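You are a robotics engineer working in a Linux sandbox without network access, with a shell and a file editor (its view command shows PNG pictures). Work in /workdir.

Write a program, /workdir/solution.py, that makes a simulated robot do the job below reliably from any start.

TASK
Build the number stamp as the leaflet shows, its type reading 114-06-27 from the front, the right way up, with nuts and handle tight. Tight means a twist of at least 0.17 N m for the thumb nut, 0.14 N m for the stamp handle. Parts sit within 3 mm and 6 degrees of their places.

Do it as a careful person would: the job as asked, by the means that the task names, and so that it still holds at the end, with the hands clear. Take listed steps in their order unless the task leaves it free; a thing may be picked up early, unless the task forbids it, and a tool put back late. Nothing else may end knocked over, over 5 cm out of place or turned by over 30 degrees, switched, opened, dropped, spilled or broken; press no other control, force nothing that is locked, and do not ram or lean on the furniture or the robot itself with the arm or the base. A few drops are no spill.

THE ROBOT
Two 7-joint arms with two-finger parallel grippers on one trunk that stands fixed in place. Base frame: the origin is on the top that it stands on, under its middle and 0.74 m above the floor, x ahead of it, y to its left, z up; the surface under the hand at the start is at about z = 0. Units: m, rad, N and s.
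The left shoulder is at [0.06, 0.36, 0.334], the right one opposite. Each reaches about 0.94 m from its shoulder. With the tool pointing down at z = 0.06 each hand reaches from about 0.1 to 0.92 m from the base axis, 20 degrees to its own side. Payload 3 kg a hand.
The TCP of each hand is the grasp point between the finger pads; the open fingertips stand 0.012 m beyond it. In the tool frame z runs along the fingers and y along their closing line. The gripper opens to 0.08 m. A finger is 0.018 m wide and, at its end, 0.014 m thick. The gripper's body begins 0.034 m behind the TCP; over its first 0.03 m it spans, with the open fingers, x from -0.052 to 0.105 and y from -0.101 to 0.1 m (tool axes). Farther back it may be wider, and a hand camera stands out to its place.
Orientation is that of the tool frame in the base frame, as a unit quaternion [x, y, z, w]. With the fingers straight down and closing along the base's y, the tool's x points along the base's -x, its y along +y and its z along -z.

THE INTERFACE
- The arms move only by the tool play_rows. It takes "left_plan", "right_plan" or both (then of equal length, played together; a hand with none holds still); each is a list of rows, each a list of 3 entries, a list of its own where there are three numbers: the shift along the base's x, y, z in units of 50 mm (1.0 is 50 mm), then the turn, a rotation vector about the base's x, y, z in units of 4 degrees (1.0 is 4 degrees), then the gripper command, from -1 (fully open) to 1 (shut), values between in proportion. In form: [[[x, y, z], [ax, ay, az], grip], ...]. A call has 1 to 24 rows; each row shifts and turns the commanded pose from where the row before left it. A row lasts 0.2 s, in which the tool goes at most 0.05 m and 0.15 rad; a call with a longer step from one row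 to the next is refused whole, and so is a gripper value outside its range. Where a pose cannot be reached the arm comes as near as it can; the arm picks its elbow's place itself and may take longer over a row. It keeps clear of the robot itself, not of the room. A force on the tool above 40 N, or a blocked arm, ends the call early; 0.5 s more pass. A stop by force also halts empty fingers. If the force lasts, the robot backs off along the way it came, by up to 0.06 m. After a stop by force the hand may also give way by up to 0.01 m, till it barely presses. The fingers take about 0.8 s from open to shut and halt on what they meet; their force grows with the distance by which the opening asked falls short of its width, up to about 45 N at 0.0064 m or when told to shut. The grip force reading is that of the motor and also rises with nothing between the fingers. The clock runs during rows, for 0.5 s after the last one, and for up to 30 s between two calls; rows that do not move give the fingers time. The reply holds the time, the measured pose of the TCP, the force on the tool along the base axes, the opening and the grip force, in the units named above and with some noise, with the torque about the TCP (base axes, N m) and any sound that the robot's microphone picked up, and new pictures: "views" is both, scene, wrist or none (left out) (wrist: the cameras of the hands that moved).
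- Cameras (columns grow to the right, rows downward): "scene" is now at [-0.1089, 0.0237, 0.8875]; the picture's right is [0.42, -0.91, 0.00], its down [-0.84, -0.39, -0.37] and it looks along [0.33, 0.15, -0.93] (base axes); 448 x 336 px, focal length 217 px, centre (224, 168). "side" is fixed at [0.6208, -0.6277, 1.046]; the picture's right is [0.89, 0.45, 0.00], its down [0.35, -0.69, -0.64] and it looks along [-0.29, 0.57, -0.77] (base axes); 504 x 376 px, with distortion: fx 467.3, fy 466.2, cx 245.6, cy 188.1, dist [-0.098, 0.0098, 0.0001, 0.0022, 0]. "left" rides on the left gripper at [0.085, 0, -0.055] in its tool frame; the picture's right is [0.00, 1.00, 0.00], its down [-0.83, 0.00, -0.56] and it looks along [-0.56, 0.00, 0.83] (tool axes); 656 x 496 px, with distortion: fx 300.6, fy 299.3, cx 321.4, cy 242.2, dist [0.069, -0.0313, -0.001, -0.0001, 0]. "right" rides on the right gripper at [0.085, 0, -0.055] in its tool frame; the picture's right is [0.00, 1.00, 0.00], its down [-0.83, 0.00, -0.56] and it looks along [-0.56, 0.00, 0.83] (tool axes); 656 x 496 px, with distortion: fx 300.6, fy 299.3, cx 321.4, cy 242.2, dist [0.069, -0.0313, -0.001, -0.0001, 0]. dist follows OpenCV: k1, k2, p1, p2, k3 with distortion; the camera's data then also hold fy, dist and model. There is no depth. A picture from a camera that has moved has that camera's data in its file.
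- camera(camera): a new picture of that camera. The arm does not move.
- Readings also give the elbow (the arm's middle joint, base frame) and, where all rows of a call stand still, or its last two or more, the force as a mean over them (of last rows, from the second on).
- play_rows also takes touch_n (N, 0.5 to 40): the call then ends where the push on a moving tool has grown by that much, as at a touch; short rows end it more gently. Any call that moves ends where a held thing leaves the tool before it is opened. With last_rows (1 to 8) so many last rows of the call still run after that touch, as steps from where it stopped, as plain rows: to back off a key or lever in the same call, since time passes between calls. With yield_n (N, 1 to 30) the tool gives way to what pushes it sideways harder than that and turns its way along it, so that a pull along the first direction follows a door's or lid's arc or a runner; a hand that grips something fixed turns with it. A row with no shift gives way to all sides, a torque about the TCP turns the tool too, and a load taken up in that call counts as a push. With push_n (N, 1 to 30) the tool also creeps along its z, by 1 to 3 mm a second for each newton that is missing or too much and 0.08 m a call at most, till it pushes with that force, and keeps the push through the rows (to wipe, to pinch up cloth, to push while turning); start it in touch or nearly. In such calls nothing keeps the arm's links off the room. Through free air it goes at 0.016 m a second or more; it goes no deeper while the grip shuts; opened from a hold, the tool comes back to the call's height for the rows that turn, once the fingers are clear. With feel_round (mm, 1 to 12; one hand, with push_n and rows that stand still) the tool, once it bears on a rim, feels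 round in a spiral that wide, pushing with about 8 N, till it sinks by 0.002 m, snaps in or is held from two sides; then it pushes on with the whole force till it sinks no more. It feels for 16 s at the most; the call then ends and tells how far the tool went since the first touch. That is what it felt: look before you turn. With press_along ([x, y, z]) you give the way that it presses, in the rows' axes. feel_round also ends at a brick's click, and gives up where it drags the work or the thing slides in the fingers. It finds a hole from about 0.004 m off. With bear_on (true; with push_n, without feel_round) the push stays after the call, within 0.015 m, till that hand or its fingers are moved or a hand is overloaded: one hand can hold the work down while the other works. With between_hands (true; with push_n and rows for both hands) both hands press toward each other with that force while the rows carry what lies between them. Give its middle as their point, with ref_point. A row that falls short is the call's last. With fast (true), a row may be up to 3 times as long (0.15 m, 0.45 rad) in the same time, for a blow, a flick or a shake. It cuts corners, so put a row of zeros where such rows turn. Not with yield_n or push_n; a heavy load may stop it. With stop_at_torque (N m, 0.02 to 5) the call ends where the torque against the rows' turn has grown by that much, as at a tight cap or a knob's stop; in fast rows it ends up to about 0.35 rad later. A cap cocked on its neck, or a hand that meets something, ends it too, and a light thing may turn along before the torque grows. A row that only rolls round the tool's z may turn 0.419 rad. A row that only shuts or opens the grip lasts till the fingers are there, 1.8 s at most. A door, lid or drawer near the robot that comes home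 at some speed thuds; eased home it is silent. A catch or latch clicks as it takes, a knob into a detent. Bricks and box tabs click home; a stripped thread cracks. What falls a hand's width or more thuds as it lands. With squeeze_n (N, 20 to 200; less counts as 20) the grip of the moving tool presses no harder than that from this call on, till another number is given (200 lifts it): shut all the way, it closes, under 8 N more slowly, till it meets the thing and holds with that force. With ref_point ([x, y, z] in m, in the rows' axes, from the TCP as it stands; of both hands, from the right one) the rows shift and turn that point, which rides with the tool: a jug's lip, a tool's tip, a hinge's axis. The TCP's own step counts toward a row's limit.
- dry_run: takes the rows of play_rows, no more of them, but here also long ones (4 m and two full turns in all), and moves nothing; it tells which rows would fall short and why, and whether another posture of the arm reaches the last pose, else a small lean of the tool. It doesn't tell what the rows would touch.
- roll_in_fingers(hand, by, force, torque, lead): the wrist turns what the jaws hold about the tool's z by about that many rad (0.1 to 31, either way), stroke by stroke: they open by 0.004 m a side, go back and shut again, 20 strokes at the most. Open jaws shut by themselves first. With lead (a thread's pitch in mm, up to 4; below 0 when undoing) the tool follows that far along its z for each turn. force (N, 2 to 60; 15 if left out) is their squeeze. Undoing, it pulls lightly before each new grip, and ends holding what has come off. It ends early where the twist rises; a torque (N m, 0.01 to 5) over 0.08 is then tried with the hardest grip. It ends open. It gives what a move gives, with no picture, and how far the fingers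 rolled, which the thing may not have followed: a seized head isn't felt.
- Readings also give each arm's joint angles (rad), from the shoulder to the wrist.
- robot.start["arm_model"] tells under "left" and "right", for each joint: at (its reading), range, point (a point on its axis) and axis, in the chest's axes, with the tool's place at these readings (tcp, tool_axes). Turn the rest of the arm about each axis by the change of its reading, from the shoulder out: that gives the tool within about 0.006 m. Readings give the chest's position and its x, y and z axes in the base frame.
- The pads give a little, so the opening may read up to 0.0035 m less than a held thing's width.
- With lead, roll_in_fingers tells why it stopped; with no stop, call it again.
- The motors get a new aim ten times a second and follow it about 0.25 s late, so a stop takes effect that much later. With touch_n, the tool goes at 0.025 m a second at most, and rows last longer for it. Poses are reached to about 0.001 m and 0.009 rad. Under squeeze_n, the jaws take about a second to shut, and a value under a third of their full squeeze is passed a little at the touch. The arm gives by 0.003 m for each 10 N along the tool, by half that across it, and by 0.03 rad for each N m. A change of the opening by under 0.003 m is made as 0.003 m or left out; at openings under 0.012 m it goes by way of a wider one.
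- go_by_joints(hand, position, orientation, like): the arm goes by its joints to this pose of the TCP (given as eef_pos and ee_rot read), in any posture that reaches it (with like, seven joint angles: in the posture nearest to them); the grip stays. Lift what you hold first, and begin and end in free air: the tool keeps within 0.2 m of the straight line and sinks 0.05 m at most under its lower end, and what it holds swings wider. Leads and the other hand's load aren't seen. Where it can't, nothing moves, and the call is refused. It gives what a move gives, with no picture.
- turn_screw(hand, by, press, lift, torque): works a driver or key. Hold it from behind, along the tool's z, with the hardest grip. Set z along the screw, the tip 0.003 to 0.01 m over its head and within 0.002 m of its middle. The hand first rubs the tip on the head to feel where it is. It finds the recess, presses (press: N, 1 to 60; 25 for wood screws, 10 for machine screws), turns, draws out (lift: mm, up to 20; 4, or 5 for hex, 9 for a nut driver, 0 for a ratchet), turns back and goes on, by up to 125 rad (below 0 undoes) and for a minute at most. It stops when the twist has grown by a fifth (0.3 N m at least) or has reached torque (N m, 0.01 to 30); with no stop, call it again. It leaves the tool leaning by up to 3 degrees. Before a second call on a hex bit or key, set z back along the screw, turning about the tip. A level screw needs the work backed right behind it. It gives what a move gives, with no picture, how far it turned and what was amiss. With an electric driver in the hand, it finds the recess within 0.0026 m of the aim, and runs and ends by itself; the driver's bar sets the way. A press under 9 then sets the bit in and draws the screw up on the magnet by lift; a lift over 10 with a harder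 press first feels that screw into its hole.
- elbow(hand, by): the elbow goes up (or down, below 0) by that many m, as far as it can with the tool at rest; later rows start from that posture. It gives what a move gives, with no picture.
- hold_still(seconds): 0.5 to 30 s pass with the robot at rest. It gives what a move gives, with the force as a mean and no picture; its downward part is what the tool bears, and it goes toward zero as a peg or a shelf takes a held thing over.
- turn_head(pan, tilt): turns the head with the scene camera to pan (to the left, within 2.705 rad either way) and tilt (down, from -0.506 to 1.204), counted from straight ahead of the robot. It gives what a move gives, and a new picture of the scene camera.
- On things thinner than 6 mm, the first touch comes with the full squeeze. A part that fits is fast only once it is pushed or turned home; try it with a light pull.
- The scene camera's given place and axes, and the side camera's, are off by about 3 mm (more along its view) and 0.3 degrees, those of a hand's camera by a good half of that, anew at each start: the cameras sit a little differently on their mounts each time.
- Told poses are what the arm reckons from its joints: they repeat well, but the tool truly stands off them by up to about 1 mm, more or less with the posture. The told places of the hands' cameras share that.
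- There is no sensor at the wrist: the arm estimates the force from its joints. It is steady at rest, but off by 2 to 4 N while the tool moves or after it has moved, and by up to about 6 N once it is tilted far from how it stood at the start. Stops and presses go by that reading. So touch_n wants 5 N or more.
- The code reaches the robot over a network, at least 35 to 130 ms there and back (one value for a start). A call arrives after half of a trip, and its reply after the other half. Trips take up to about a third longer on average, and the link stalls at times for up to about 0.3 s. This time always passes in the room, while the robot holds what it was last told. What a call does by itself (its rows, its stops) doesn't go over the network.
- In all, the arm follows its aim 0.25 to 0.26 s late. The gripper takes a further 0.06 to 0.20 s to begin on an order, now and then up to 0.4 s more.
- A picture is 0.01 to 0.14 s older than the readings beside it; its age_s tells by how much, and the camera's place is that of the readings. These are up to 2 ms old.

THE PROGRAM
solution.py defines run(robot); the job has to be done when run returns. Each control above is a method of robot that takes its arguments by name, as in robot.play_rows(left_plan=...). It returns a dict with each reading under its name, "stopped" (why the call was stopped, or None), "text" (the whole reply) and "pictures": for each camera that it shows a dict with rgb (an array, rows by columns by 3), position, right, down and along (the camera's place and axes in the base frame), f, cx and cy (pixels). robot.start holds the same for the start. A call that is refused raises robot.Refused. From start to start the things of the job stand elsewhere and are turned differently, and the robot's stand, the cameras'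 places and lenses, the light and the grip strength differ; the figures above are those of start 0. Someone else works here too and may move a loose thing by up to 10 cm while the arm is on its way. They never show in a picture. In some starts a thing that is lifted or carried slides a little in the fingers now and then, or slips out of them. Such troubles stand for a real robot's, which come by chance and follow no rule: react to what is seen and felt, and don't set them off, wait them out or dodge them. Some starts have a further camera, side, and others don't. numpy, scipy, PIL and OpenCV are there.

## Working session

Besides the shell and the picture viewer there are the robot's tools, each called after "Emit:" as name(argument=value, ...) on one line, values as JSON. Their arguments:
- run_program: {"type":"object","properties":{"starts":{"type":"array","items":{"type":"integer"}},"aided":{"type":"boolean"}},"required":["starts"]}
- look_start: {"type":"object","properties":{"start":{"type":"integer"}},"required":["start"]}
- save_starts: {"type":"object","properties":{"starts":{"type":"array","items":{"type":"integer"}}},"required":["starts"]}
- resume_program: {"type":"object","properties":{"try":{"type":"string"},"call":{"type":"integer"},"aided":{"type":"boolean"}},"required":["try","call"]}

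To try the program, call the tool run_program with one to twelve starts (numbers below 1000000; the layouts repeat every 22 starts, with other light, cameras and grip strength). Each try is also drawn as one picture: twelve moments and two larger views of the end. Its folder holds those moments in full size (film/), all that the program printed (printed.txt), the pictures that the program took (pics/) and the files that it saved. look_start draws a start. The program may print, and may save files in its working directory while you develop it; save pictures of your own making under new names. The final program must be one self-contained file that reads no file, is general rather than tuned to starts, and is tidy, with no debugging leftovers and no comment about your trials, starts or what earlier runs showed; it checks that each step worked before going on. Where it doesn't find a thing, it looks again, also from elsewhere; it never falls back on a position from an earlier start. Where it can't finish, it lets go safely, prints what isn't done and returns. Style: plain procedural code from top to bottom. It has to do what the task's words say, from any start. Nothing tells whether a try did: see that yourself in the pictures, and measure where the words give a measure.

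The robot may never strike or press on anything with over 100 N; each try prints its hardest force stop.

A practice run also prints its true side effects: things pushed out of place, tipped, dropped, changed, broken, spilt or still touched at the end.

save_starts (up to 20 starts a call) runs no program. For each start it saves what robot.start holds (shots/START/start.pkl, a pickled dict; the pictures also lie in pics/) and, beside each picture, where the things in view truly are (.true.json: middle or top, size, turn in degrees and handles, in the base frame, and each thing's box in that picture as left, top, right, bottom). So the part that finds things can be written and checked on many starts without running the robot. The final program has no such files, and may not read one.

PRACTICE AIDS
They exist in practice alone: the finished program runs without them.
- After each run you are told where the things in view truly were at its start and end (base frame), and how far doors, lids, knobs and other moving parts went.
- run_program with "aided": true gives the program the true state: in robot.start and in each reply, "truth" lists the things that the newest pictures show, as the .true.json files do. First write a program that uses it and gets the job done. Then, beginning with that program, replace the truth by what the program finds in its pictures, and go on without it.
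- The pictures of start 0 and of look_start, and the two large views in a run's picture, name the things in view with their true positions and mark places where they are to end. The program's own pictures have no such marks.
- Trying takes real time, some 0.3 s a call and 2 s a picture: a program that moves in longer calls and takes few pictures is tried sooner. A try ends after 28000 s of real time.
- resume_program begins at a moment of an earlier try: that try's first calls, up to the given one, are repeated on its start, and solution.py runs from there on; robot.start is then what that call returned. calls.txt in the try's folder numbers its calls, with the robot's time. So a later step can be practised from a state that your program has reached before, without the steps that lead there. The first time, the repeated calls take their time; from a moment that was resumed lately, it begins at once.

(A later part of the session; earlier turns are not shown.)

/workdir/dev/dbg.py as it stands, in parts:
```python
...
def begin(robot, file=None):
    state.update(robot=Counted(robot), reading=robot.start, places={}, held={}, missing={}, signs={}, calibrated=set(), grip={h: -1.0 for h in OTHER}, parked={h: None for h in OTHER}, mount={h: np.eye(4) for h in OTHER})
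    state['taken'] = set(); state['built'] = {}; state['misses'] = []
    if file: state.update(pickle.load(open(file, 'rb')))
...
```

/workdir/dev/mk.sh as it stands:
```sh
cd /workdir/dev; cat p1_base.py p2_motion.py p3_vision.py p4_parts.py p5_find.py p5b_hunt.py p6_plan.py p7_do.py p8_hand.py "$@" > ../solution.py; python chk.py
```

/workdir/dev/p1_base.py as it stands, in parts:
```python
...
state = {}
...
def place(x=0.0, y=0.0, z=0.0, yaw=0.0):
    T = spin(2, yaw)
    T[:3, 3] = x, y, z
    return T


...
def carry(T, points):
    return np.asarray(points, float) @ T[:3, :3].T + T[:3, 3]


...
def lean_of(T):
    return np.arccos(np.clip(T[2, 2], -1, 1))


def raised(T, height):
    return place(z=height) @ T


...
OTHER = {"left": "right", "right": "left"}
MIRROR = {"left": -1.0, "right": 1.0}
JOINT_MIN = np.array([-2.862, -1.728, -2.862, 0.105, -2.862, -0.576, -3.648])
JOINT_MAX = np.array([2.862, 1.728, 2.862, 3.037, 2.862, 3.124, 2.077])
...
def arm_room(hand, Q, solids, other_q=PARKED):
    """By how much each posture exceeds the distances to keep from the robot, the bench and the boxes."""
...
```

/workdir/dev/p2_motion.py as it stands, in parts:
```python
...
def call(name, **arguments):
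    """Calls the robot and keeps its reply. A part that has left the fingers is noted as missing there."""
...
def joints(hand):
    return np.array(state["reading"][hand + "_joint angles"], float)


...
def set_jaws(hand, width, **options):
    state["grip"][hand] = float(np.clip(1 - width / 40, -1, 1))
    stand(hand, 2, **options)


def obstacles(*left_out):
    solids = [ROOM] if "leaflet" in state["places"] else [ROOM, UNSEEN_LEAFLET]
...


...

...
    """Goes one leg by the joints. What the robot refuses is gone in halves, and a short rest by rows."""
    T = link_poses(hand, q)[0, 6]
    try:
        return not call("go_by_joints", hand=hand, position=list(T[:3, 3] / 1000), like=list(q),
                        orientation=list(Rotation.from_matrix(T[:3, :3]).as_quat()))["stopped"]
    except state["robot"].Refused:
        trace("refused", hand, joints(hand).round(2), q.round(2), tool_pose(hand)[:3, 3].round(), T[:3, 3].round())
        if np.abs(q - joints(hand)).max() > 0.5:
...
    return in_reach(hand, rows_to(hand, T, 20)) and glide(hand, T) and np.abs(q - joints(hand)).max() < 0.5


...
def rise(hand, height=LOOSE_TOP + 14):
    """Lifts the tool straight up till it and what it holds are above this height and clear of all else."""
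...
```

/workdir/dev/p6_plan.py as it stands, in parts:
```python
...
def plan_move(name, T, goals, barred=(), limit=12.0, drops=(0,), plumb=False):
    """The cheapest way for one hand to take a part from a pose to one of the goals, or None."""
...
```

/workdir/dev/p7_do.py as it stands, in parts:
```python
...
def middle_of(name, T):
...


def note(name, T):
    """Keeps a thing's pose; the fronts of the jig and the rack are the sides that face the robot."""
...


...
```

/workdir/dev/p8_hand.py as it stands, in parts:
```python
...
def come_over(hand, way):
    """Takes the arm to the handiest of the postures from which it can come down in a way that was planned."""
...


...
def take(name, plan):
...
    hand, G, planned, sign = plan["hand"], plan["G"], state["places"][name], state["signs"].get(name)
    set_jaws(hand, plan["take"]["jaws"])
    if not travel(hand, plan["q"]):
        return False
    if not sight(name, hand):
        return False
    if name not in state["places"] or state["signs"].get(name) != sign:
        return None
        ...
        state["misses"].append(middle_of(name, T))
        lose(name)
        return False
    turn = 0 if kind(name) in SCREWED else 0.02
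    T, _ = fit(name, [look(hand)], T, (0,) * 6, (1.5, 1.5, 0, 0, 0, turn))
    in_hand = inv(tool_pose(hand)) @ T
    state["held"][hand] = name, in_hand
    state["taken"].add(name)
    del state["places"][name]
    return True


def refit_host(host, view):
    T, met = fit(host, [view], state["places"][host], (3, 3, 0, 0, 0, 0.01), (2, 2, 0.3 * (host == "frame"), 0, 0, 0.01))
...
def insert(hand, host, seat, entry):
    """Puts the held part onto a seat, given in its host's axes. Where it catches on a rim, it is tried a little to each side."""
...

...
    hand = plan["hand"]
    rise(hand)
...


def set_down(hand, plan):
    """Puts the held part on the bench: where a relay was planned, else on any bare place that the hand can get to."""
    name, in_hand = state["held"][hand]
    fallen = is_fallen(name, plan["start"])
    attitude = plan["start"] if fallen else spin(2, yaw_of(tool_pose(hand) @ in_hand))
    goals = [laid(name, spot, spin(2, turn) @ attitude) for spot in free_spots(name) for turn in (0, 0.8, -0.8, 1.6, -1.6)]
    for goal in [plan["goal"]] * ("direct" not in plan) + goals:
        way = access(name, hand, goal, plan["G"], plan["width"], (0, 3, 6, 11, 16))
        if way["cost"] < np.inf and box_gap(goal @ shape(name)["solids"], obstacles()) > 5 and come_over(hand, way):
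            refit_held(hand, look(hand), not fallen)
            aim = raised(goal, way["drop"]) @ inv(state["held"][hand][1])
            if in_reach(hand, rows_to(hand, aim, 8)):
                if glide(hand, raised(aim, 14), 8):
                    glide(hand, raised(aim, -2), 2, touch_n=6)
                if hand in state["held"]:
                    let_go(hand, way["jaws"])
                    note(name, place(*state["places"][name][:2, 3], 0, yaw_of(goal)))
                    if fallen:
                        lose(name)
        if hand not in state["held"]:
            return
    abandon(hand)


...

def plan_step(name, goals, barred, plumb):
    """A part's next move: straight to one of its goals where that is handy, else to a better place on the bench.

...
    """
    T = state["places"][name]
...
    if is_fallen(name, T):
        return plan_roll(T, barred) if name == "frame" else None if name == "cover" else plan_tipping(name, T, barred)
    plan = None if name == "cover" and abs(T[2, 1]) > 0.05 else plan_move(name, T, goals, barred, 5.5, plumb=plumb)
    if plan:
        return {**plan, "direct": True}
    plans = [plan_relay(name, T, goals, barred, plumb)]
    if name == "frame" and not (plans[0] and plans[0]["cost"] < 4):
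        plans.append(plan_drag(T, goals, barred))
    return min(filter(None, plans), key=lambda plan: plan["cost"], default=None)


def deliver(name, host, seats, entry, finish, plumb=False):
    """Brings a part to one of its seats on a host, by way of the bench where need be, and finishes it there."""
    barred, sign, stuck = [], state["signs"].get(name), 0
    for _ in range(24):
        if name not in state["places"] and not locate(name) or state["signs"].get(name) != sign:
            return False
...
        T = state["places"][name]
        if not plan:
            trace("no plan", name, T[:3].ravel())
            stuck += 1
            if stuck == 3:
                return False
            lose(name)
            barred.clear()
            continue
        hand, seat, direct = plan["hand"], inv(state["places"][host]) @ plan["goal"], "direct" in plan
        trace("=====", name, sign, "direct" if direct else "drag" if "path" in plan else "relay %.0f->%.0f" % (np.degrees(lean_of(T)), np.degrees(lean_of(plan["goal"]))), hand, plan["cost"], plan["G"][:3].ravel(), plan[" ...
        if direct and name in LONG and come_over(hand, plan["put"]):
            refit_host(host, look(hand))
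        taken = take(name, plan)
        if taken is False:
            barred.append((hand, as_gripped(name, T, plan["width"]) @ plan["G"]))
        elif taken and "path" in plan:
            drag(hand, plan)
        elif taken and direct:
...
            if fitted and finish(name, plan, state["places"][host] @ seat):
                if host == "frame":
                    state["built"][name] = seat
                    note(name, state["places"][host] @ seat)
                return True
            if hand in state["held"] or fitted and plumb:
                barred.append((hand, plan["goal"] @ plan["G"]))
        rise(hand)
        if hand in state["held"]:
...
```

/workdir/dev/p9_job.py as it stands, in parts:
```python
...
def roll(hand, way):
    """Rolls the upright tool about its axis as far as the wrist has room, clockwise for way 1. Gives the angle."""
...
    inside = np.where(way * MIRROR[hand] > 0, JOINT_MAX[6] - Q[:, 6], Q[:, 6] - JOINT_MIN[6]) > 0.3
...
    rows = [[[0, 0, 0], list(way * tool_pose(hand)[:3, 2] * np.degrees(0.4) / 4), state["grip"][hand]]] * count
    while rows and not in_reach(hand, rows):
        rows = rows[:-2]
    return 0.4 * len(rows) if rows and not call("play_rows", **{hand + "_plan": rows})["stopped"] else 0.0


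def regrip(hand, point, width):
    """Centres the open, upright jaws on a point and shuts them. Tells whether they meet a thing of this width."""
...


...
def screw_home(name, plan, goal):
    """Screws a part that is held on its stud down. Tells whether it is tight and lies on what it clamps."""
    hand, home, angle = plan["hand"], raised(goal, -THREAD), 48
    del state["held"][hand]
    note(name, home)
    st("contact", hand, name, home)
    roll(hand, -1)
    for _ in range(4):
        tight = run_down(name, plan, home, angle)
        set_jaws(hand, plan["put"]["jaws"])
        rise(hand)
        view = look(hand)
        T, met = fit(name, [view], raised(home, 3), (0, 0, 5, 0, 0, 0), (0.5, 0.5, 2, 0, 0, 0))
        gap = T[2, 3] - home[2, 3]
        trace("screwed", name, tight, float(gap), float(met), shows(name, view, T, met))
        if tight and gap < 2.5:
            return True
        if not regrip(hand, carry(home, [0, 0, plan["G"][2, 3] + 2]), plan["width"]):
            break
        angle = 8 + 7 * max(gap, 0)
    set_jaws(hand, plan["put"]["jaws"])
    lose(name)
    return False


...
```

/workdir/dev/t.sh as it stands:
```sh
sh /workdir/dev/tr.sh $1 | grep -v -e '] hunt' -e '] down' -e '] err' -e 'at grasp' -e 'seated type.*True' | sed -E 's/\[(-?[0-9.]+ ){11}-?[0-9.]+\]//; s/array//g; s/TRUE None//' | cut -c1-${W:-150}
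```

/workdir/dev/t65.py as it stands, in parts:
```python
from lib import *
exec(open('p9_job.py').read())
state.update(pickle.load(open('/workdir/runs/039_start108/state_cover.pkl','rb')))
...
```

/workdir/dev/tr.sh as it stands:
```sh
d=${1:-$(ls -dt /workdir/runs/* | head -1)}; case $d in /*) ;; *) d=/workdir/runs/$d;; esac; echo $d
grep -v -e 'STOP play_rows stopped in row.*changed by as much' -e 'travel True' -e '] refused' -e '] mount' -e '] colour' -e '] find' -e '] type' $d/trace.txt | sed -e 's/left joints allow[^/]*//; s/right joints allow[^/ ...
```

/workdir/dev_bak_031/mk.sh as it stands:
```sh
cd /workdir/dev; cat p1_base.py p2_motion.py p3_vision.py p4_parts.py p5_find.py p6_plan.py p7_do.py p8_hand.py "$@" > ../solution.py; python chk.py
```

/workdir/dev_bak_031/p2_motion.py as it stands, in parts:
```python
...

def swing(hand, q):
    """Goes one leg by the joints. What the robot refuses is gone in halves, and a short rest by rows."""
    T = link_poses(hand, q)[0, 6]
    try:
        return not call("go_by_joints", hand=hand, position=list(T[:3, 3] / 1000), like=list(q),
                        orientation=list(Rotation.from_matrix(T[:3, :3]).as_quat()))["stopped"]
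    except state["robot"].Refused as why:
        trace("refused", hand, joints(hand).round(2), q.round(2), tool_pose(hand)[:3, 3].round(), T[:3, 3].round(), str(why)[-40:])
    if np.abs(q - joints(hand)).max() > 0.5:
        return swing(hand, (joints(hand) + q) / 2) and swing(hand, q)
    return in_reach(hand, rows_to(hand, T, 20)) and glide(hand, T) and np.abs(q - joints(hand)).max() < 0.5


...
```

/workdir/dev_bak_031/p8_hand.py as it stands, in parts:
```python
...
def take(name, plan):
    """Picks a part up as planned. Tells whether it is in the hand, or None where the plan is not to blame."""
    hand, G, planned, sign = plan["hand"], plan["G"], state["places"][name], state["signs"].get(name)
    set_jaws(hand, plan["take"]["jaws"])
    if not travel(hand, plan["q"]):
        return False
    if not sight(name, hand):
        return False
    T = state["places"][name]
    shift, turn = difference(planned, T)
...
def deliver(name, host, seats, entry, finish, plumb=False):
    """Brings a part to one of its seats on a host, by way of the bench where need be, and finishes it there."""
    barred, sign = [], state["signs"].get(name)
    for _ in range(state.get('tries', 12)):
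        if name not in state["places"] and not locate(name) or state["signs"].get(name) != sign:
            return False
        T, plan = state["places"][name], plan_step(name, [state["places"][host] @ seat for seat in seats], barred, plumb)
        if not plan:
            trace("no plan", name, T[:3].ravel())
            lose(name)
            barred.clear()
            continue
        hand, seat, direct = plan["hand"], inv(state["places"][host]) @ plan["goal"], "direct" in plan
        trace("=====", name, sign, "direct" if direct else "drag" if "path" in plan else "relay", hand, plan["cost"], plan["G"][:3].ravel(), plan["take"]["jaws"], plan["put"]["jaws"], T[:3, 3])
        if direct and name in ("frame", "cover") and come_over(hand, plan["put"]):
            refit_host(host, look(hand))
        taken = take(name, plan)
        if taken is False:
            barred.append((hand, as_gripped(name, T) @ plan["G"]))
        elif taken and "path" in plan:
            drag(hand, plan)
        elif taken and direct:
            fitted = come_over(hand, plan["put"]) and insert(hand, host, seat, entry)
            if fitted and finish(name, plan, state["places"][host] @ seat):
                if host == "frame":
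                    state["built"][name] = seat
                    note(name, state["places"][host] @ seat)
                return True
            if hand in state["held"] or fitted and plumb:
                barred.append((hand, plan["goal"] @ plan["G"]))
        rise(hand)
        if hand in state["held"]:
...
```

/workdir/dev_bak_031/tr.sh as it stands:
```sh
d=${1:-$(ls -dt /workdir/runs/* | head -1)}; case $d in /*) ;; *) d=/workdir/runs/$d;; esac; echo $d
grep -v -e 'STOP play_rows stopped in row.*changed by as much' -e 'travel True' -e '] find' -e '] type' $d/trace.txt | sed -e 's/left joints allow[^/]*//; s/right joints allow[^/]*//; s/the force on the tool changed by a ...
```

Emit:
resume_program(try="040_start108", call=426)

```text
start 108: the program ran to its end; ended at 525 s after 17 calls; force stops 0; side effects: ns nut0 is still touched; picture: runs/041_start108/film.png
truly, at the start (base frame, m): stamp frame middle [0.133, -0.09, 0.023], turned -111.0 degrees; number type middle [0.338, 0.383, 0.023], turned -57.0 degrees; number type middle [0.41, 0.375, 0.023], turned -57.0 degrees; number type middle [0.34, 0.276, 0.023], turned -57.0 degrees; dash type middle [0.36, 0.452, 0.023], turned -57.0 degrees; number type middle [0.266, 0.392, 0.023], turned -57.0 degrees; number type middle [0.387, 0.306, 0.023], turned -57.0 degrees; dash type middle [0.315, 0.314, 0.023], turned -57.0 degrees; number type middle [0.385, 0.413, 0.023], turned -57.0 degrees; number type middle [0.313, 0.422, 0.023], turned -57.0 degrees; stamp cover middle [0.46, -0.259, 0.008], turned 105.0 degrees; thumb nut middle [0.292, 0.07, 0.008], turned -46.0 degrees; thumb nut middle [0.294, -0.003, 0.008], turned 130.0 degrees; stamp handle middle [0.369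, -0.133, 0.018], turned -91.0 degrees; stamp leaflet middle [0.588, 0.142, 0.133], turned -92.0 degrees; spare type middle [0.434, 0.336, 0.023], turned -57.0 degrees
truly, at the end (base frame, m): stamp frame middle [0.238, 0.099, 0.04], turned -90.0 degrees; number type middle [0.245, 0.171, 0.033], turned -90.0 degrees; number type middle [0.245, 0.153, 0.033], turned -90.0 degrees; number type middle [0.245, 0.135, 0.033], turned -91.0 degrees; dash type middle [0.246, 0.063, 0.033], turned -90.0 degrees; number type middle [0.245, 0.099, 0.033], turned -90.0 degrees; number type middle [0.245, 0.081, 0.033], turned -90.0 degrees; dash type middle [0.245, 0.117, 0.033], turned -89.0 degrees; number type middle [0.242, 0.045, 0.04], turned -90.0 degrees; number type middle [0.245, 0.027, 0.033], turned -90.0 degrees; stamp cover middle [0.342, 0.183, 0.035], turned -9.0 degrees; thumb nut middle [0.245, 0.199, 0.068], turned 103.0 degrees; thumb nut middle [0.294, -0.003, 0.008], turned 130.0 degrees; stamp handle middle [0.369, -0.133, 0.018], turned -91.0 degrees; spare type middle [0.29, 0.353, 0.023], turned -58.0 degrees; spare type middle [0.362, 0.344, 0.023], turned -58.0 degrees
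ack [ 0.8   0.58  0.44  2.04 -0.43  0.61 -3.03] [0.1991, -0.1652, 0.556] left [ 0.01 -0.9  -0.    1.9  -0.    1.7  -0.3 ] room [56. 56. 56. 56. 41. 40. 53. 50. 34. 34. 51. 53. 40. 41. 56. 56. 56. 56. 56. 50. 39. 42. 56.]
[385 510] 4.4
[385 510] fwd [ 1.66  0.57 -0.39  2.05  0.38  0.59  0.83] [0.0718, -0.1231, 0.559] left [ 0.01 -0.9  -0.    1.9  -0.    1.7  -0.3 ] room [-4. -4. -4. -4. -4. -4. -4. -4. -4. -4. -4. -4. -4. -4. -4. -4. -4. -4. -4. -4. -4. -4. -4.]
[388 513] 4.0
[388 513] back [ 0.87  0.57  0.38  2.05 -0.38  0.59 -2.66] [0.189, -0.1609, 0.559] left [ 0.01 -0.9  -0.    1.9  -0.    1.7  -0.3 ] room [53. 53. 53. 40. 39. 52. 50. 33. 33. 49. 52. 39. 40. 53. 53. 53. 53. 53. 50. 38. 41. 53. 43.]
[390 515] regrip [ 0.86  0.57  0.38  2.05 -0.37  0.59 -2.67] [0.1901, -0.1621, 0.5588] left [ 0.01 -0.9  -0.    1.9  -0.    1.7  -0.3 ] room [52. 52. 52. 41. 40. 52. 50. 34. 35. 51. 52. 40. 41. 52. 52. 52. 52. 52. 50. 39. 43. 52. 44.]
[392 519] 4.4
[392 519] fwd [ 1.72  0.59 -0.46  2.04  0.45  0.61  1.18] [0.062, -0.119, 0.555] left [ 0.01 -0.9  -0.    1.9  -0.    1.7  -0.3 ] room [-10. -10. -10. -10. -10. -10. -10. -10. -10. -10. -10. -10. -10. -10. -10. -10. -10. -10. -10. -10. -10. -10. -10.]
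[393 521] 0.0
[393 521] back [ 1.71  0.59 -0.46  2.04  0.45  0.61  1.18] [0.062, -0.119, 0.555] left [ 0.01 -0.9  -0.    1.9  -0.    1.7  -0.3 ] room [-10. -10. -10. -10. -10. -10. -10. -10. -10. -10. -10. -10. -10. -10. -10. -10. -10. -10. -10. -10. -10. -10. -10.]
[395 522] regrip [ 1.72  0.59 -0.46  2.04  0.45  0.61  1.19] [0.061, -0.12, 0.5548] left [ 0.01 -0.9  -0.    1.9  -0.    1.7  -0.3 ] room [-10. -10. -10. -10. -10. -10. -10. -10. -10. -10. -10. -10. -10. -10. -10. -10. -10. -10. -10. -10. -10. -10. -10.]
[395 522] 0.0
[395 522] fwd [ 1.72  0.59 -0.46  2.04  0.45  0.61  1.19] [0.061, -0.12, 0.5548] left [ 0.01 -0.9  -0.    1.9  -0.    1.7  -0.3 ] room [-10. -10. -10. -10. -10. -10. -10. -10. -10. -10. -10. -10. -10. -10. -10. -10. -10. -10. -10. -10. -10. -10. -10.]
[396 524] 0.0
[396 524] back [ 1.72  0.59 -0.46  2.04  0.45  0.61  1.19] [0.061, -0.12, 0.5548] left [ 0.01 -0.9  -0.    1.9  -0.    1.7  -0.3 ] room [-10. -10. -10. -10. -10. -10. -10. -10. -10. -10. -10. -10. -10. -10. -10. -10. -10. -10. -10. -10. -10. -10. -10.]
[398 526] regrip [ 1.71  0.59 -0.46  2.04  0.45  0.61  1.18] [0.0619, -0.12, 0.555] left [ 0.01 -0.9  -0.    1.9  -0.    1.7  -0.3 ] room [-9. -9. -9. -9. -9. -9. -9. -9. -9. -9. -9. -9. -9. -9. -9. -9. -9. -9. -9. -9. -9. -9. -9.]
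```

```bash
cd /workdir/dev && python - <<'EOF'
s=open('p2_motion.py').read()
s=s.replace('def swing(hand, q):','def swing(hand, q, halvings=4):')
s=s.replace('return swing(hand, (joints(hand) + q) / 2) and swing(hand, q)','return halvings > 0 and swing(hand, (joints(hand) + q) / 2, halvings - 1) and swing(hand, q, halvings - 1)')
open('p2_motion.py','w').write(s)
s=open('p9_job.py').read()
old=s[s.index('    Q = joints(hand) + np.outer(way'):s.index('    rows = [[[0, 0, 0], list(way')]
new='''    Q = joints(hand) + np.outer(way * MIRROR[hand] * 0.4 * np.arange(12), np.eye(7)[6])
    inside = np.where(way * MIRROR[hand] > 0, JOINT_MAX[6] - Q[:, 6], Q[:, 6] - JOINT_MIN[6]) > 0.3
    room = arm_room(hand, Q, obstacles(), joints(OTHER[hand]))
    count = np.cumprod((inside & (room > min(-8, room[0] - 1)))[1:]).sum()
'''
s=s.replace(old,new)
open('p9_job.py','w').write(s)
s=open('p8_hand.py').read()
s=s.replace('''    del state["places"][name]
    if "path" not in plan:
        rise(hand)
    return hand in state["held"] or None
''','''    del state["places"][name]
    return True
''')
s=s.replace('"""Picks a part up as planned. Tells whether it is in the hand, or None where the plan is not to blame."""','"""Grips a part as planned. Tells whether it is in the hand, or None where the plan is not to blame."""')
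s=s.replace('''def plan_step(name, goals, barred, plumb):
    """A part's next move: straight to one of its goals where that is handy, else to a better place on the bench."""
    T = state["places"][name]
''','''def plan_step(name, goals, barred, plumb):
    """A part's next move: straight to one of its goals where that is handy, else to a better place on the bench.

    A nut or handle that is on its stud may have taken the thread, so it is only gripped anew and never lifted.
    """
    T = state["places"][name]
    if plumb and norm(middle_of(name, T) - middle_of(name, goals[0])) < 9 and lean_of(T) < 0.5:
        note(name, raised(goals[0], T[2, 3] - goals[0][2, 3]))
        plan = plan_move(name, state["places"][name], goals[:1], barred, plumb=True)
        return plan and {**plan, "direct": True, "on stud": True}
''')
s=s.replace('''            fitted = come_over(hand, plan["put"]) and insert(hand, host, seat, entry)
''','''            fitted = "on stud" in plan or bring(plan, host, seat, entry)
''')
s=s.replace('''def set_down(hand, plan):''','''def bring(plan, host, seat, entry):
    """Lifts the gripped part and takes it to its seat. Tells whether it is there, and still in the hand."""
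    hand = plan["hand"]
    rise(hand)
    return hand in state["held"] and come_over(hand, plan["put"]) and insert(hand, host, seat, entry)


def set_down(hand, plan):''')
s=s.replace('''        T, plan = state["places"][name], plan_step(name, [state["places"][host] @ seat for seat in seats], barred, plumb)
        if not plan:
''','''        plan = plan_step(name, [state["places"][host] @ seat for seat in seats], barred, plumb)
        T = state["places"][name]
        if not plan:
''')
open('p8_hand.py','w').write(s)
EOF
sed -n '/^def deliver/,$p' p8_hand.py; awk '$2>605 && $2<625' ../runs/040_start106/calls.txt | tr '\n' ';'
cat > x13.py <<'EOF'
def run(robot):
    begin(robot, '/workdir/runs/040_start106/state_cover.pkl'); hand = 'right'
    state['places'].pop('nut 1'); home = state['places']['frame'] @ place(-100, 0, 39.5); note('nut 1', home); state['grip'][hand] = 0.0
    for f in (15, 30, 60) * 4:
        set_jaws(hand, 31); roll(hand, -1)
        ok = regrip(hand, carry(home, [0, 0, 15]), 23); t0 = state['reading']['clock']
        r = call("roll_in_fingers", hand=hand, by=3, torque=0.2, lead=1.0, force=f)
        print(f, ok, round(r['clock'] - t0), ' / '.join(l for l in r['text'].split('\n') if not l.startswith(('left', 'right_', 'right j', 'chest', 'head', 'clock', 'truth')))[:200])
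EOF
sh mk.sh p9_job.py dbg.py x13.py
```

```text
def deliver(name, host, seats, entry, finish, plumb=False):
    """Brings a part to one of its seats on a host, by way of the bench where need be, and finishes it there."""
    barred, sign, stuck = [], state["signs"].get(name), 0
    for _ in range(24):
        if name not in state["places"] and not locate(name) or state["signs"].get(name) != sign:
            return False
        plan = plan_step(name, [state["places"][host] @ seat for seat in seats], barred, plumb)
        T = state["places"][name]
        if not plan:
            trace("no plan", name, T[:3].ravel())
            stuck += 1
            if stuck == 3:
                return False
            lose(name)
            barred.clear()
            continue
        hand, seat, direct = plan["hand"], inv(state["places"][host]) @ plan["goal"], "direct" in plan
        trace("=====", name, sign, "direct" if direct else "drag" if "path" in plan else "relay %.0f->%.0f" % (np.degrees(lean_of(T)), np.degrees(lean_of(plan["goal"]))), hand, plan["cost"], plan["G"][:3].ravel(), plan["take"]["jaws"], plan["put"]["jaws"], T[:3, 3])
        if direct and name in LONG and come_over(hand, plan["put"]):
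            refit_host(host, look(hand))
        taken = take(name, plan)
        if taken is False:
            barred.append((hand, as_gripped(name, T, plan["width"]) @ plan["G"]))
        elif taken and "path" in plan:
            drag(hand, plan)
        elif taken and direct:
            fitted = "on stud" in plan or bring(plan, host, seat, entry)
            if fitted and finish(name, plan, state["places"][host] @ seat):
                if host == "frame":
                    state["built"][name] = seat
                    note(name, state["places"][host] @ seat)
                return True
            if hand in state["held"] or fitted and plumb:
                barred.append((hand, plan["goal"] @ plan["G"]))
        rise(hand)
        if hand in state["held"]:
            set_down(hand, plan)
    return False


def leave(name, plan, goal):
    let_go(plan["hand"], plan["put"]["jaws"])
    return is_seated(name, plan["hand"], goal)
494 606.7 s play_rows;495 607.5 s play_rows;496 608.7 s play_rows;497 620.4 s roll_in_fingers;498 621.4 s play_rows;499 622.4 s play_rows;500 622.5 s camera;
```

Emit:
resume_program(try="040_start106", call=497)

```text
start 106: the program ran to its end; ended at 790 s after 54 calls; force stops 2, the hardest at 45 N; side effects: none; picture: runs/042_start106/film.png
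truly, at the start (base frame, m): stamp frame middle [0.208, -0.19, 0.023], turned -90.0 degrees; number type middle [0.299, 0.402, 0.023], turned -104.0 degrees; number type middle [0.341, 0.344, 0.023], turned -104.0 degrees; number type middle [0.221, 0.327, 0.023], turned -104.0 degrees; dash type middle [0.364, 0.433, 0.023], turned -104.0 degrees; number type middle [0.256, 0.461, 0.023], turned -104.0 degrees; number type middle [0.276, 0.313, 0.023], turned -104.0 degrees; dash type middle [0.233, 0.372, 0.023], turned -104.0 degrees; number type middle [0.353, 0.388, 0.023], turned -104.0 degrees; number type middle [0.31, 0.447, 0.023], turned -104.0 degrees; stamp cover middle [0.133, -0.086, 0.008], turned -100.0 degrees; thumb nut middle [0.334, -0.012, 0.008], turned -61.0 degrees; thumb nut middle [0.424, -0.036, 0.008], turned -67.0 degrees; stamp handle middle [0.231, -0.381, 0.018], turned -145.0 degrees; stamp leaflet middle [0.581, 0.164, 0.133], turned -84.0 degrees; spare type middle [0.244, 0.416, 0.023], turned -104.0 degrees
truly, at the end (base frame, m): stamp frame middle [0.238, 0.099, 0.04], turned -90.0 degrees; number type middle [0.245, 0.171, 0.034], turned -90.0 degrees; number type middle [0.248, 0.141, 0.039], turned -67.0 degrees; number type middle [0.333, 0.133, 0.007], turned -159.0 degrees; dash type middle [0.248, 0.035, 0.039], turned -68.0 degrees; number type middle [0.247, 0.089, 0.039], turned -49.0 degrees; number type middle [0.17, 0.04, 0.007], turned 85.0 degrees; dash type middle [0.295, 0.103, 0.007], turned -128.0 degrees; number type middle [0.248, 0.063, 0.04], turned -90.0 degrees; number type middle [0.334, 0.019, 0.007], turned -119.0 degrees; stamp cover middle [0.329, 0.143, 0.058], turned -34.0 degrees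; thumb nut middle [0.334, -0.012, 0.008], turned -62.0 degrees; thumb nut middle [0.245, 0.199, 0.064], turned 119.0 degrees; stamp handle middle [0.231, -0.381, 0.018], turned -145.0 degrees; spare type middle [0.33, 0.299, 0.023], turned -104.0 degrees; spare type middle [0.287, 0.357, 0.023], turned -104.0 degrees
15 True 25 stops so far: 3, the hardest at 45 N / fingers rolled: 1.902 / strokes: 4 / stopped: the twist at the wrist rose to the torque asked for
30 True 11 stops so far: 3, the hardest at 45 N / fingers rolled: 0.0 / strokes: 2 / stopped: the twist at the wrist rose to the torque asked for
60 True 12 stops so far: 3, the hardest at 45 N / fingers rolled: 0.035 / strokes: 2 / stopped: the twist at the wrist rose to the torque asked for
15 True 11 stops so far: 3, the hardest at 45 N / fingers rolled: 0.035 / strokes: 2 / stopped: the twist at the wrist rose to the torque asked for
30 True 11 stops so far: 3, the hardest at 45 N / fingers rolled: 0.0 / strokes: 2 / stopped: the twist at the wrist rose to the torque asked for
60 True 12 stops so far: 3, the hardest at 45 N / fingers rolled: 0.0 / strokes: 2 / stopped: the twist at the wrist rose to the torque asked for
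15 True 11 stops so far: 3, the hardest at 45 N / fingers rolled: 0.017 / strokes: 2 / stopped: the twist at the wrist rose to the torque asked for
30 True 11 stops so far: 3, the hardest at 45 N / fingers rolled: 0.0 / strokes: 2 / stopped: the twist at the wrist rose to the torque asked for
60 True 12 stops so far: 3, the hardest at 45 N / fingers rolled: 0.0 / strokes: 2 / stopped: the twist at the wrist rose to the torque asked for
15 True 11 stops so far: 3, the hardest at 45 N / fingers rolled: 0.035 / strokes: 2 / stopped: the twist at the wrist rose to the torque asked for
30 True 11 stops so far: 3, the hardest at 45 N / fingers rolled: 0.017 / strokes: 2 / stopped: the twist at the wrist rose to the torque asked for
60 True 12 stops so far: 3, the hardest at 45 N / fingers rolled: 0.0 / strokes: 2 / stopped: the twist at the wrist rose to the torque asked for
```

```bash
cd /workdir/dev && sed -i 's/raised(goal, -THREAD), 48/raised(goal, -THREAD), 54/' p9_job.py && sh mk.sh p9_job.py dbg.py
```

```text
(no output)
```

Emit:
run_program(starts=[108,114,115,116,117])

```text
start 108: the program ran to its end; ended at 1118 s after 883 calls; force stops 0; side effects: none; picture: runs/043_start108/film.png
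truly, at the start (base frame, m): stamp frame middle [0.133, -0.09, 0.023], turned -111.0 degrees; number type middle [0.338, 0.383, 0.023], turned -57.0 degrees; number type middle [0.41, 0.375, 0.023], turned -57.0 degrees; number type middle [0.34, 0.276, 0.023], turned -57.0 degrees; dash type middle [0.36, 0.452, 0.023], turned -57.0 degrees; number type middle [0.266, 0.392, 0.023], turned -57.0 degrees; number type middle [0.387, 0.306, 0.023], turned -57.0 degrees; dash type middle [0.315, 0.314, 0.023], turned -57.0 degrees; number type middle [0.385, 0.413, 0.023], turned -57.0 degrees; number type middle [0.313, 0.422, 0.023], turned -57.0 degrees; stamp cover middle [0.46, -0.259, 0.008], turned 105.0 degrees; thumb nut middle [0.292, 0.07, 0.008], turned -46.0 degrees; thumb nut middle [0.294, -0.003, 0.008], turned 130.0 degrees; stamp handle middle [0.369, -0.133, 0.018], turned -91.0 degrees; stamp leaflet middle [0.588, 0.142, 0.133], turned -92.0 degrees; spare type middle [0.434, 0.336, 0.023], turned -57.0 degrees
truly, at the end (base frame, m): stamp frame middle [0.238, 0.1, 0.04], turned -90.0 degrees; number type middle [0.245, 0.171, 0.033], turned -89.0 degrees; number type middle [0.245, 0.153, 0.033], turned -89.0 degrees; number type middle [0.245, 0.135, 0.033], turned -90.0 degrees; dash type middle [0.246, 0.063, 0.033], turned -90.0 degrees; number type middle [0.245, 0.099, 0.033], turned -90.0 degrees; number type middle [0.246, 0.081, 0.033], turned -90.0 degrees; dash type middle [0.245, 0.117, 0.033], turned -90.0 degrees; number type middle [0.246, 0.045, 0.033], turned -90.0 degrees; number type middle [0.246, 0.028, 0.033], turned -90.0 degrees; stamp cover middle [0.245, 0.1, 0.058], turned -90.0 degrees; thumb nut middle [0.246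, 0.0, 0.064], turned 68.0 degrees; thumb nut middle [0.245, 0.2, 0.064], turned -97.0 degrees; stamp handle middle [0.245, 0.1, 0.078], turned -100.0 degrees
The stamp is built and reads 114-06-27.

start 114: the program ran to its end; ended at 1323 s after 942 calls; force stops 0; side effects: none; picture: runs/043_start114/film.png
truly, at the start (base frame, m): stamp frame middle [0.082, -0.208, 0.023], turned -35.0 degrees; number type middle [0.255, 0.225, 0.023], turned -64.0 degrees; number type middle [0.325, 0.208, 0.023], turned -64.0 degrees; number type middle [0.244, 0.118, 0.023], turned -64.0 degrees; dash type middle [0.285, 0.291, 0.023], turned -64.0 degrees; number type middle [0.184, 0.242, 0.023], turned -64.0 degrees; number type middle [0.294, 0.142, 0.023], turned -64.0 degrees; dash type middle [0.224, 0.159, 0.023], turned -64.0 degrees; number type middle [0.305, 0.249, 0.023], turned -64.0 degrees; number type middle [0.235, 0.266, 0.023], turned -64.0 degrees; stamp cover middle [0.362, -0.14, 0.008], turned -99.0 degrees; thumb nut middle [0.397, -0.309, 0.008], turned -58.0 degrees; thumb nut middle [0.394, -0.429, 0.008], turned 145.0 degrees; stamp handle middle [0.26, -0.522, 0.018], turned 29.0 degrees; stamp leaflet middle [0.555, 0.016, 0.133], turned -78.0 degrees; spare type middle [0.345, 0.166, 0.023], turned -64.0 degrees
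truly, at the end (base frame, m): stamp frame middle [0.238, -0.1, 0.04], turned -90.0 degrees; number type middle [0.245, -0.029, 0.033], turned -90.0 degrees; number type middle [0.245, -0.047, 0.033], turned -90.0 degrees; number type middle [0.245, -0.065, 0.033], turned -89.0 degrees; dash type middle [0.245, -0.137, 0.033], turned -90.0 degrees; number type middle [0.245, -0.101, 0.033], turned -90.0 degrees; number type middle [0.245, -0.119, 0.033], turned -90.0 degrees; dash type middle [0.245, -0.083, 0.033], turned -89.0 degrees; number type middle [0.245, -0.155, 0.033], turned -90.0 degrees; number type middle [0.245, -0.172, 0.033], turned -90.0 degrees; stamp cover middle [0.244, -0.101, 0.058], turned -90.0 degrees; thumb nut middle [0.245, -0.2, 0.064], turned 48.0 degrees; thumb nut middle [0.244, 0.0, 0.064], turned 10.0 degrees; stamp handle middle [0.244, -0.101, 0.078], turned 19.0 degrees
The stamp is built and reads 114-06-27.

start 115: the program ran to its end; ended at 1776 s after 1353 calls; force stops 1, the hardest at 69 N; side effects: none; picture: runs/043_start115/film.png
truly, at the start (base frame, m): stamp frame middle [0.185, -0.592, 0.023], turned -96.0 degrees; number type middle [0.204, 0.084, 0.023], turned -97.0 degrees; number type middle [0.254, 0.031, 0.023], turned -97.0 degrees; dash type middle [0.266, 0.123, 0.023], turned -97.0 degrees; number type middle [0.154, 0.136, 0.023], turned -97.0 degrees; number type middle [0.193, -0.008, 0.023], turned -97.0 degrees; dash type middle [0.143, 0.045, 0.023], turned -97.0 degrees; number type middle [0.26, 0.077, 0.023], turned -97.0 degrees; number type middle [0.21, 0.129, 0.023], turned -97.0 degrees; stamp cover middle [0.298, -0.512, 0.02], turned -89.0 degrees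; thumb nut middle [0.331, -0.296, 0.008], turned 95.0 degrees; thumb nut middle [0.384, -0.399, 0.008], turned -116.0 degrees; stamp handle middle [0.439, -0.517, 0.018], turned -73.0 degrees; cover rest middle [0.298, -0.512, 0.006], turned -89.0 degrees; stamp leaflet middle [0.519, -0.095, 0.133], turned -71.0 degrees; spare type middle [0.249, -0.014, 0.023], turned -97.0 degrees
truly, at the end (base frame, m): stamp frame middle [0.214, -0.202, 0.047], turned -90.0 degrees; number type middle [0.224, -0.129, 0.046], turned -90.0 degrees; number type middle [0.224, -0.147, 0.046], turned -90.0 degrees; dash type middle [0.224, -0.238, 0.046], turned -90.0 degrees; number type middle [0.224, -0.202, 0.046], turned -90.0 degrees; number type middle [0.224, -0.22, 0.046], turned -90.0 degrees; dash type middle [0.224, -0.183, 0.046], turned -90.0 degrees; number type middle [0.224, -0.256, 0.046], turned -90.0 degrees; number type middle [0.224, -0.274, 0.046], turned -90.0 degrees; stamp cover middle [0.206, -0.202, 0.065], turned -90.0 degrees; thumb nut middle [0.202, -0.302, 0.069], turned -31.0 degrees; thumb nut middle [0.202, -0.102, 0.069], turned 76.0 degrees; stamp handle middle [0.19, -0.202, 0.081], turned 94.0 degrees
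Not done: the handle is not tight.

start 116: the program ran to its end; ended at 977 s after 1004 calls; force stops 0; side effects: none; picture: runs/043_start116/film.png
truly, at the start (base frame, m): stamp frame middle [0.154, -0.107, 0.023], turned -61.0 degrees; number type middle [0.315, 0.518, 0.023], turned -72.0 degrees; number type middle [0.382, 0.491, 0.023], turned -72.0 degrees; number type middle [0.289, 0.413, 0.023], turned -72.0 degrees; dash type middle [0.354, 0.578, 0.023], turned -72.0 degrees; number type middle [0.248, 0.545, 0.023], turned -72.0 degrees; number type middle [0.343, 0.43, 0.023], turned -72.0 degrees; dash type middle [0.276, 0.457, 0.023], turned -72.0 degrees; number type middle [0.368, 0.535, 0.023], turned -72.0 degrees; number type middle [0.301, 0.561, 0.023], turned -72.0 degrees; stamp cover middle [0.397, 0.098, 0.008], turned 122.0 degrees; thumb nut middle [0.377, 0.067, 0.008], turned -98.0 degrees; thumb nut middle [0.362, -0.128, 0.008], turned 99.0 degrees; stamp handle middle [0.43, -0.211, 0.018], turned 140.0 degrees; spare type middle [0.329, 0.474, 0.023], turned -72.0 degrees; spare type middle [0.396, 0.447, 0.023], turned -72.0 degrees
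truly, at the end (base frame, m): stamp frame middle [0.238, 0.2, 0.04], turned -90.0 degrees; number type middle [0.244, 0.273, 0.033], turned -90.0 degrees; number type middle [0.244, 0.255, 0.033], turned -89.0 degrees; number type middle [0.244, 0.237, 0.033], turned -89.0 degrees; dash type middle [0.245, 0.165, 0.033], turned -90.0 degrees; number type middle [0.245, 0.2, 0.033], turned -90.0 degrees; number type middle [0.245, 0.183, 0.033], turned -90.0 degrees; dash type middle [0.244, 0.218, 0.033], turned -90.0 degrees; number type middle [0.245, 0.146, 0.033], turned -90.0 degrees; number type middle [0.245, 0.128, 0.033], turned -90.0 degrees; stamp cover middle [0.245, 0.2, 0.058], turned -90.0 degrees; thumb nut middle [0.245, 0.3, 0.064], turned 148.0 degrees; thumb nut middle [0.245, 0.1, 0.064], turned -72.0 degrees; stamp handle middle [0.245, 0.2, 0.078], turned 173.0 degrees
The stamp is built and reads 114-06-27.

start 117: the program ran to its end; ended at 1078 s after 820 calls; force stops 0; side effects: none; picture: runs/043_start117/film.png
truly, at the start (base frame, m): stamp frame middle [0.448, -0.515, 0.023], turned 86.0 degrees; number type middle [0.184, 0.172, 0.023], turned -77.0 degrees; number type middle [0.249, 0.14, 0.023], turned -77.0 degrees; number type middle [0.15, 0.07, 0.023], turned -77.0 degrees; dash type middle [0.228, 0.23, 0.023], turned -77.0 degrees; number type middle [0.119, 0.204, 0.023], turned -77.0 degrees; number type middle [0.205, 0.083, 0.023], turned -77.0 degrees; dash type middle [0.14, 0.115, 0.023], turned -77.0 degrees; number type middle [0.239, 0.185, 0.023], turned -77.0 degrees; number type middle [0.174, 0.217, 0.023], turned -77.0 degrees; stamp cover middle [0.405, -0.154, 0.008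], turned -117.0 degrees; thumb nut middle [0.343, -0.216, 0.008], turned -101.0 degrees; thumb nut middle [0.28, -0.251, 0.008], turned -87.0 degrees; stamp handle middle [0.376, -0.351, 0.018], turned -63.0 degrees; stamp leaflet middle [0.6, -0.124, 0.133], turned -88.0 degrees; cover rest middle [0.29, -0.39, 0.006], turned -90.0 degrees
truly, at the end (base frame, m): stamp frame middle [0.238, -0.1, 0.04], turned -90.0 degrees; number type middle [0.244, -0.027, 0.033], turned -90.0 degrees; number type middle [0.244, -0.045, 0.033], turned -90.0 degrees; number type middle [0.245, -0.063, 0.033], turned -90.0 degrees; dash type middle [0.245, -0.135, 0.033], turned -90.0 degrees; number type middle [0.245, -0.099, 0.033], turned -90.0 degrees; number type middle [0.245, -0.117, 0.033], turned -90.0 degrees; dash type middle [0.245, -0.081, 0.033], turned -90.0 degrees; number type middle [0.246, -0.153, 0.033], turned -90.0 degrees; number type middle [0.246, -0.171, 0.033], turned -90.0 degrees; stamp cover middle [0.245, -0.1, 0.058], turned -90.0 degrees; thumb nut middle [0.244, 0.0, 0.064], turned 11.0 degrees; thumb nut middle [0.246, -0.2, 0.064], turned 163.0 degrees; stamp handle middle [0.245, -0.1, 0.078], turned -152.0 degrees
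The stamp is built and reads 114-06-27.
```

```bash
cd /workdir/dev && W=150 sh t.sh 043_start115 | sed -n '1,/CHECKPOINT nuts/p' | grep -v "===== type.*direct"; sed -n '/CHECKPOINT nuts/,$p' ../runs/043_start115/trace.txt | cut -c1-220 | sed 's/  */ /g' | head -24
```

```text
/workdir/runs/043_start115
[37 50] CHECKPOINT survey
[37 50] ===== frame None direct right 2.76  48 48 [190.51 -593.38 0.]
[73 94] seated frame True [0.25 -0.01 0.3] [0.15 -0.07 0.02] 0.95
[73 94] CHECKPOINT frame
[127 148] ===== type 3 4 relay 0->0 left 2.71  30 30 [137.87 -1.06 5.]
[141 172] STOP go_by_joints stopped (left hand): the held thing left the tool; the commanded pose is now the measured one
[141 174] LOST type 3 0.0 [176.5 12.3 109.6]
[156 210] inspect type 3 [43, 44, 45, 46] 1.53 0.84 [151.85 3.21 33.65] 0.0 0 
[156 210] ===== type 3 4 relay 0->0 right 3.68  30 30 [151.85 3.21 15.65]
[163 234] ===== type 3 4 relay 0->0 left 2.69  30 30 [151.03 2.92 15.65]
[334 434] slid? 0.38 0.75 [0.27 -0.28 2.81] 0.54
[370 474] CHECKPOINT type
[370 474] ===== cover None direct right 2.42  46 46 [297.64 -513.39 12.]
[399 511] seated cover True [0.53 0.61 1.01] [0.18 -0.08 0.28] 0.83
[399 511] CHECKPOINT cover
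[399 511] ===== nut 1 None direct right 1.85  39 39 [383.06 -399.97 0.]
[420 534] contact [-0.2 -0.6 20.2] lean 0.5 Fz 2.2 Mz -0.15 op 22.1 g 36.1 | []
[514 664] checked None [-0.3 -0.5 14.4] lean 0.0 Fz 1.6 Mz -0.14 op 34.3 g 0.0 | []
[517 666] screwed nut 1 False 0.43 0.88 True
[548 712] checked None [-0.8 -0.7 17.7] lean 0.0 Fz 0.9 Mz -0.07 op 34.8 g 0.0 | []
[551 714] screwed nut 1 False -0.46 0.92 True
[575 769] checked None [-0.9 -0.5 18.] lean 0.3 Fz 1.7 Mz -0.09 op 35.1 g 0.2 | []
[578 771] screwed nut 1 False -0.42 0.94 True
[602 827] checked None [-0.6 0.7 19.] lean 0.1 Fz 1.1 Mz 0.02 op 35.4 g 0.1 | []
[605 828] screwed nut 1 False 0.91 0.92 True
[624 865] inspect nut 1 [113, 114, 115, 116] 1.51 0.84 [245.9 -100.22 64.47] 0.0 0 
[624 865] ===== nut 1 None direct left 0.46  39 39 [245.91 -99.88 56.97]
[638 881] contact [-0.4 -0.7 15.] lean 0.3 Fz 2.1 Mz 0.14 op 21.8 g 36.5 | []
[732 1000] STOP roll_in_fingers the twist at the wrist rose to the torque asked for
[732 1011] checked the twist at the wrist rose to the torque asked for [0.1 0.4 14.3] lean 0.2 Fz 1.5 Mz 0.14 op 35.1 g 0.2 | []
[735 1013] screwed nut 1 True 0.85 0.87 True
[735 1013] ===== nut 2 None direct left 1.11  39 39 [330.53 -297.29 0.]
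[738 1020] not sighted nut 2 0.04 121
[755 1055] inspect nut 2 [125, 126, 127, 128] 2.18 0.73 [386.19 -320.58 7.5] 0.0 0 
[755 1055] ===== nut 2 None direct left 1.27  39 39 [386.19 -320.58 0.]
[781 1087] contact [-0.6 -0.4 20.1] lean 0.2 Fz 1.1 Mz 0.08 op 21.8 g 35.8 | []
[1060 1304] checked None [-0. 0.3 15.8] lean 0.3 Fz 2.1 Mz 0.05 op 34.8 g 0.1 | []
[1063 1307] screwed nut 2 False 0.44 0.86 True
[1126 1353] STOP roll_in_fingers the twist at the wrist rose to the torque asked for
[1126 1382] checked the twist at the wrist rose to the torque asked for [0.4 0.3 16.7] lean 0.2 Fz 1.8 Mz 0.0 op 34.8 g 0.1 | []
[1129 1384] screwed nut 2 True 0.66 0.9 True
[1129 1384] CHECKPOINT nuts
[1129 1384] CHECKPOINT nuts
[1129 1384] ===== handle None direct right 2.87 [-1. 0. 0. 0. 0. 1. 0. 0. -0. 0. -1. 28.] 46 46 [ 438.84 -517.76 0. ]
[1135 1396] colour handle 0.82
[1140 1400] at grasp [-0.45 0.05 -0.5 ] [0. 0. 0.]
[1144 1404] refused right [-0.33 0.12 -0.06 2.69 0.03 0.34 -0.42] [-0.62 0.27 1.52 2.72 2.54 -0.49 -0.12] [ 438. -517. 93.] [ 245. -199. 123.]
[1145 1406] refused right [-0.44 0.19 0.69 2.7 1.3 -0.07 -0.28] [-0.62 0.27 1.52 2.72 2.54 -0.49 -0.12] [ 468. -328. 97.] [ 245. -199. 123.]
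[1154 1412] STOP play_rows stopped in row 8 (right hand): the force on the tool changed by as much as was asked; the commanded pose now lies on the row's line, as far along as the tool got
[1154 1414] down [ 245.2 -197.9 92.1] F [ 0.4 -0.9 2. ] M [0.14, 0.1, 0.12] open 28.1 grip 36.1 | right joints allow a turn about the tool's z of: [2.443, -4.014] / stopped in row 8 (right hand): the force on the tool
[1154 1414] err [ 0.2 -1.15 -0.37] [-0.26 -0.06 0.12]
[1154 1414] contact [ 0.3 0.3 32.9] lean 0.4 Fz 2.0 Mz 0.12 op 28.1 g 36.1 | []
[1156 1414] STOP play_rows stopped in row 8 (right hand): the force on the tool passed its limit at 69 N (the readings are from after the stop); the commanded pose is now the measured one
[1166 1428] colour handle 0.04
[1166 1428] screwed handle False 2.73 0.25 False
[1179 1450] hunt handle 0 [142, 143, 144] [(1.25, array([ 167., -234., 21.])), (1.23, array([ 177., -217., 52.]))]
[1194 1480] inspect handle [145, 146, 147, 148] 1.45 0.34 [ 178.68 -228.53 49.54] 59.11 0 TRUE None
[1206 1509] refused right [ 0.75 -0.14 -0.02 2.76 1.67 0.76 0.52] [ 0. -0.9 0. 1.9 0. 1.7 -0.3] [315. -26. 188.] [ 310. -360. 722.]
[1209 1516] refused left [0.84 0.06 0.04 2.35 0.04 0.66 0.88] [1.35 0.4 0.02 2.05 0.25 0.73 1.18] [392. -43. 215.] [ 160. -217. 136.]
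[1210 1517] refused left [1.06 0.23 0.07 2.2 0.13 0.7 1.04] [1.35 0.4 0.02 2.05 0.25 0.73 1.18] [ 291. -145. 179.] [ 160. -217. 136.]
[1213 1520] inspect handle [149, 150, 151, 152] 0.35 0.35 [ 212.19 -197.73 39.03] 122.19 0 TRUE None
[1229 1541] hunt handle 1 [153, 154, 155, 156, 157, 158, 159] [(0.64, array([ 180., -205., 61.])), (0.23, array([ 179., -212., 21.])), (0.07, array([ 157., -247., 20.]))]
[1233 1552] hunt handle 2 [160, 161] [(0.3, array([541., 125., 36.])), (0.27, array([ 251., -128., 24.])), (0.25, array([539., -1., 159.]))]
[1233 1552] refused right [ 0.71 -0.22 0.04 2.79 0.09 0.47 -0.38] [ 0. -0.9 0. 1.9 0. 1.7 -0.3] [349. -90. 183.] [ 310. -360. 722.]
[1239 1562] hunt handle 3 [162, 163] [(0.28, array([256., 120., 22.])), (0.16, array([227., 141., 17.])), (0.14, array([510., 166., 20.]))]
[1239 1562] refused left [-0.42 -0.19 0.78 2.88 0.78 0.36 1.74] [ 0. -0.9 0. 1.9 0. 1.7 -0.3] [409. 265. 137.] [310. 360. 722.]
```

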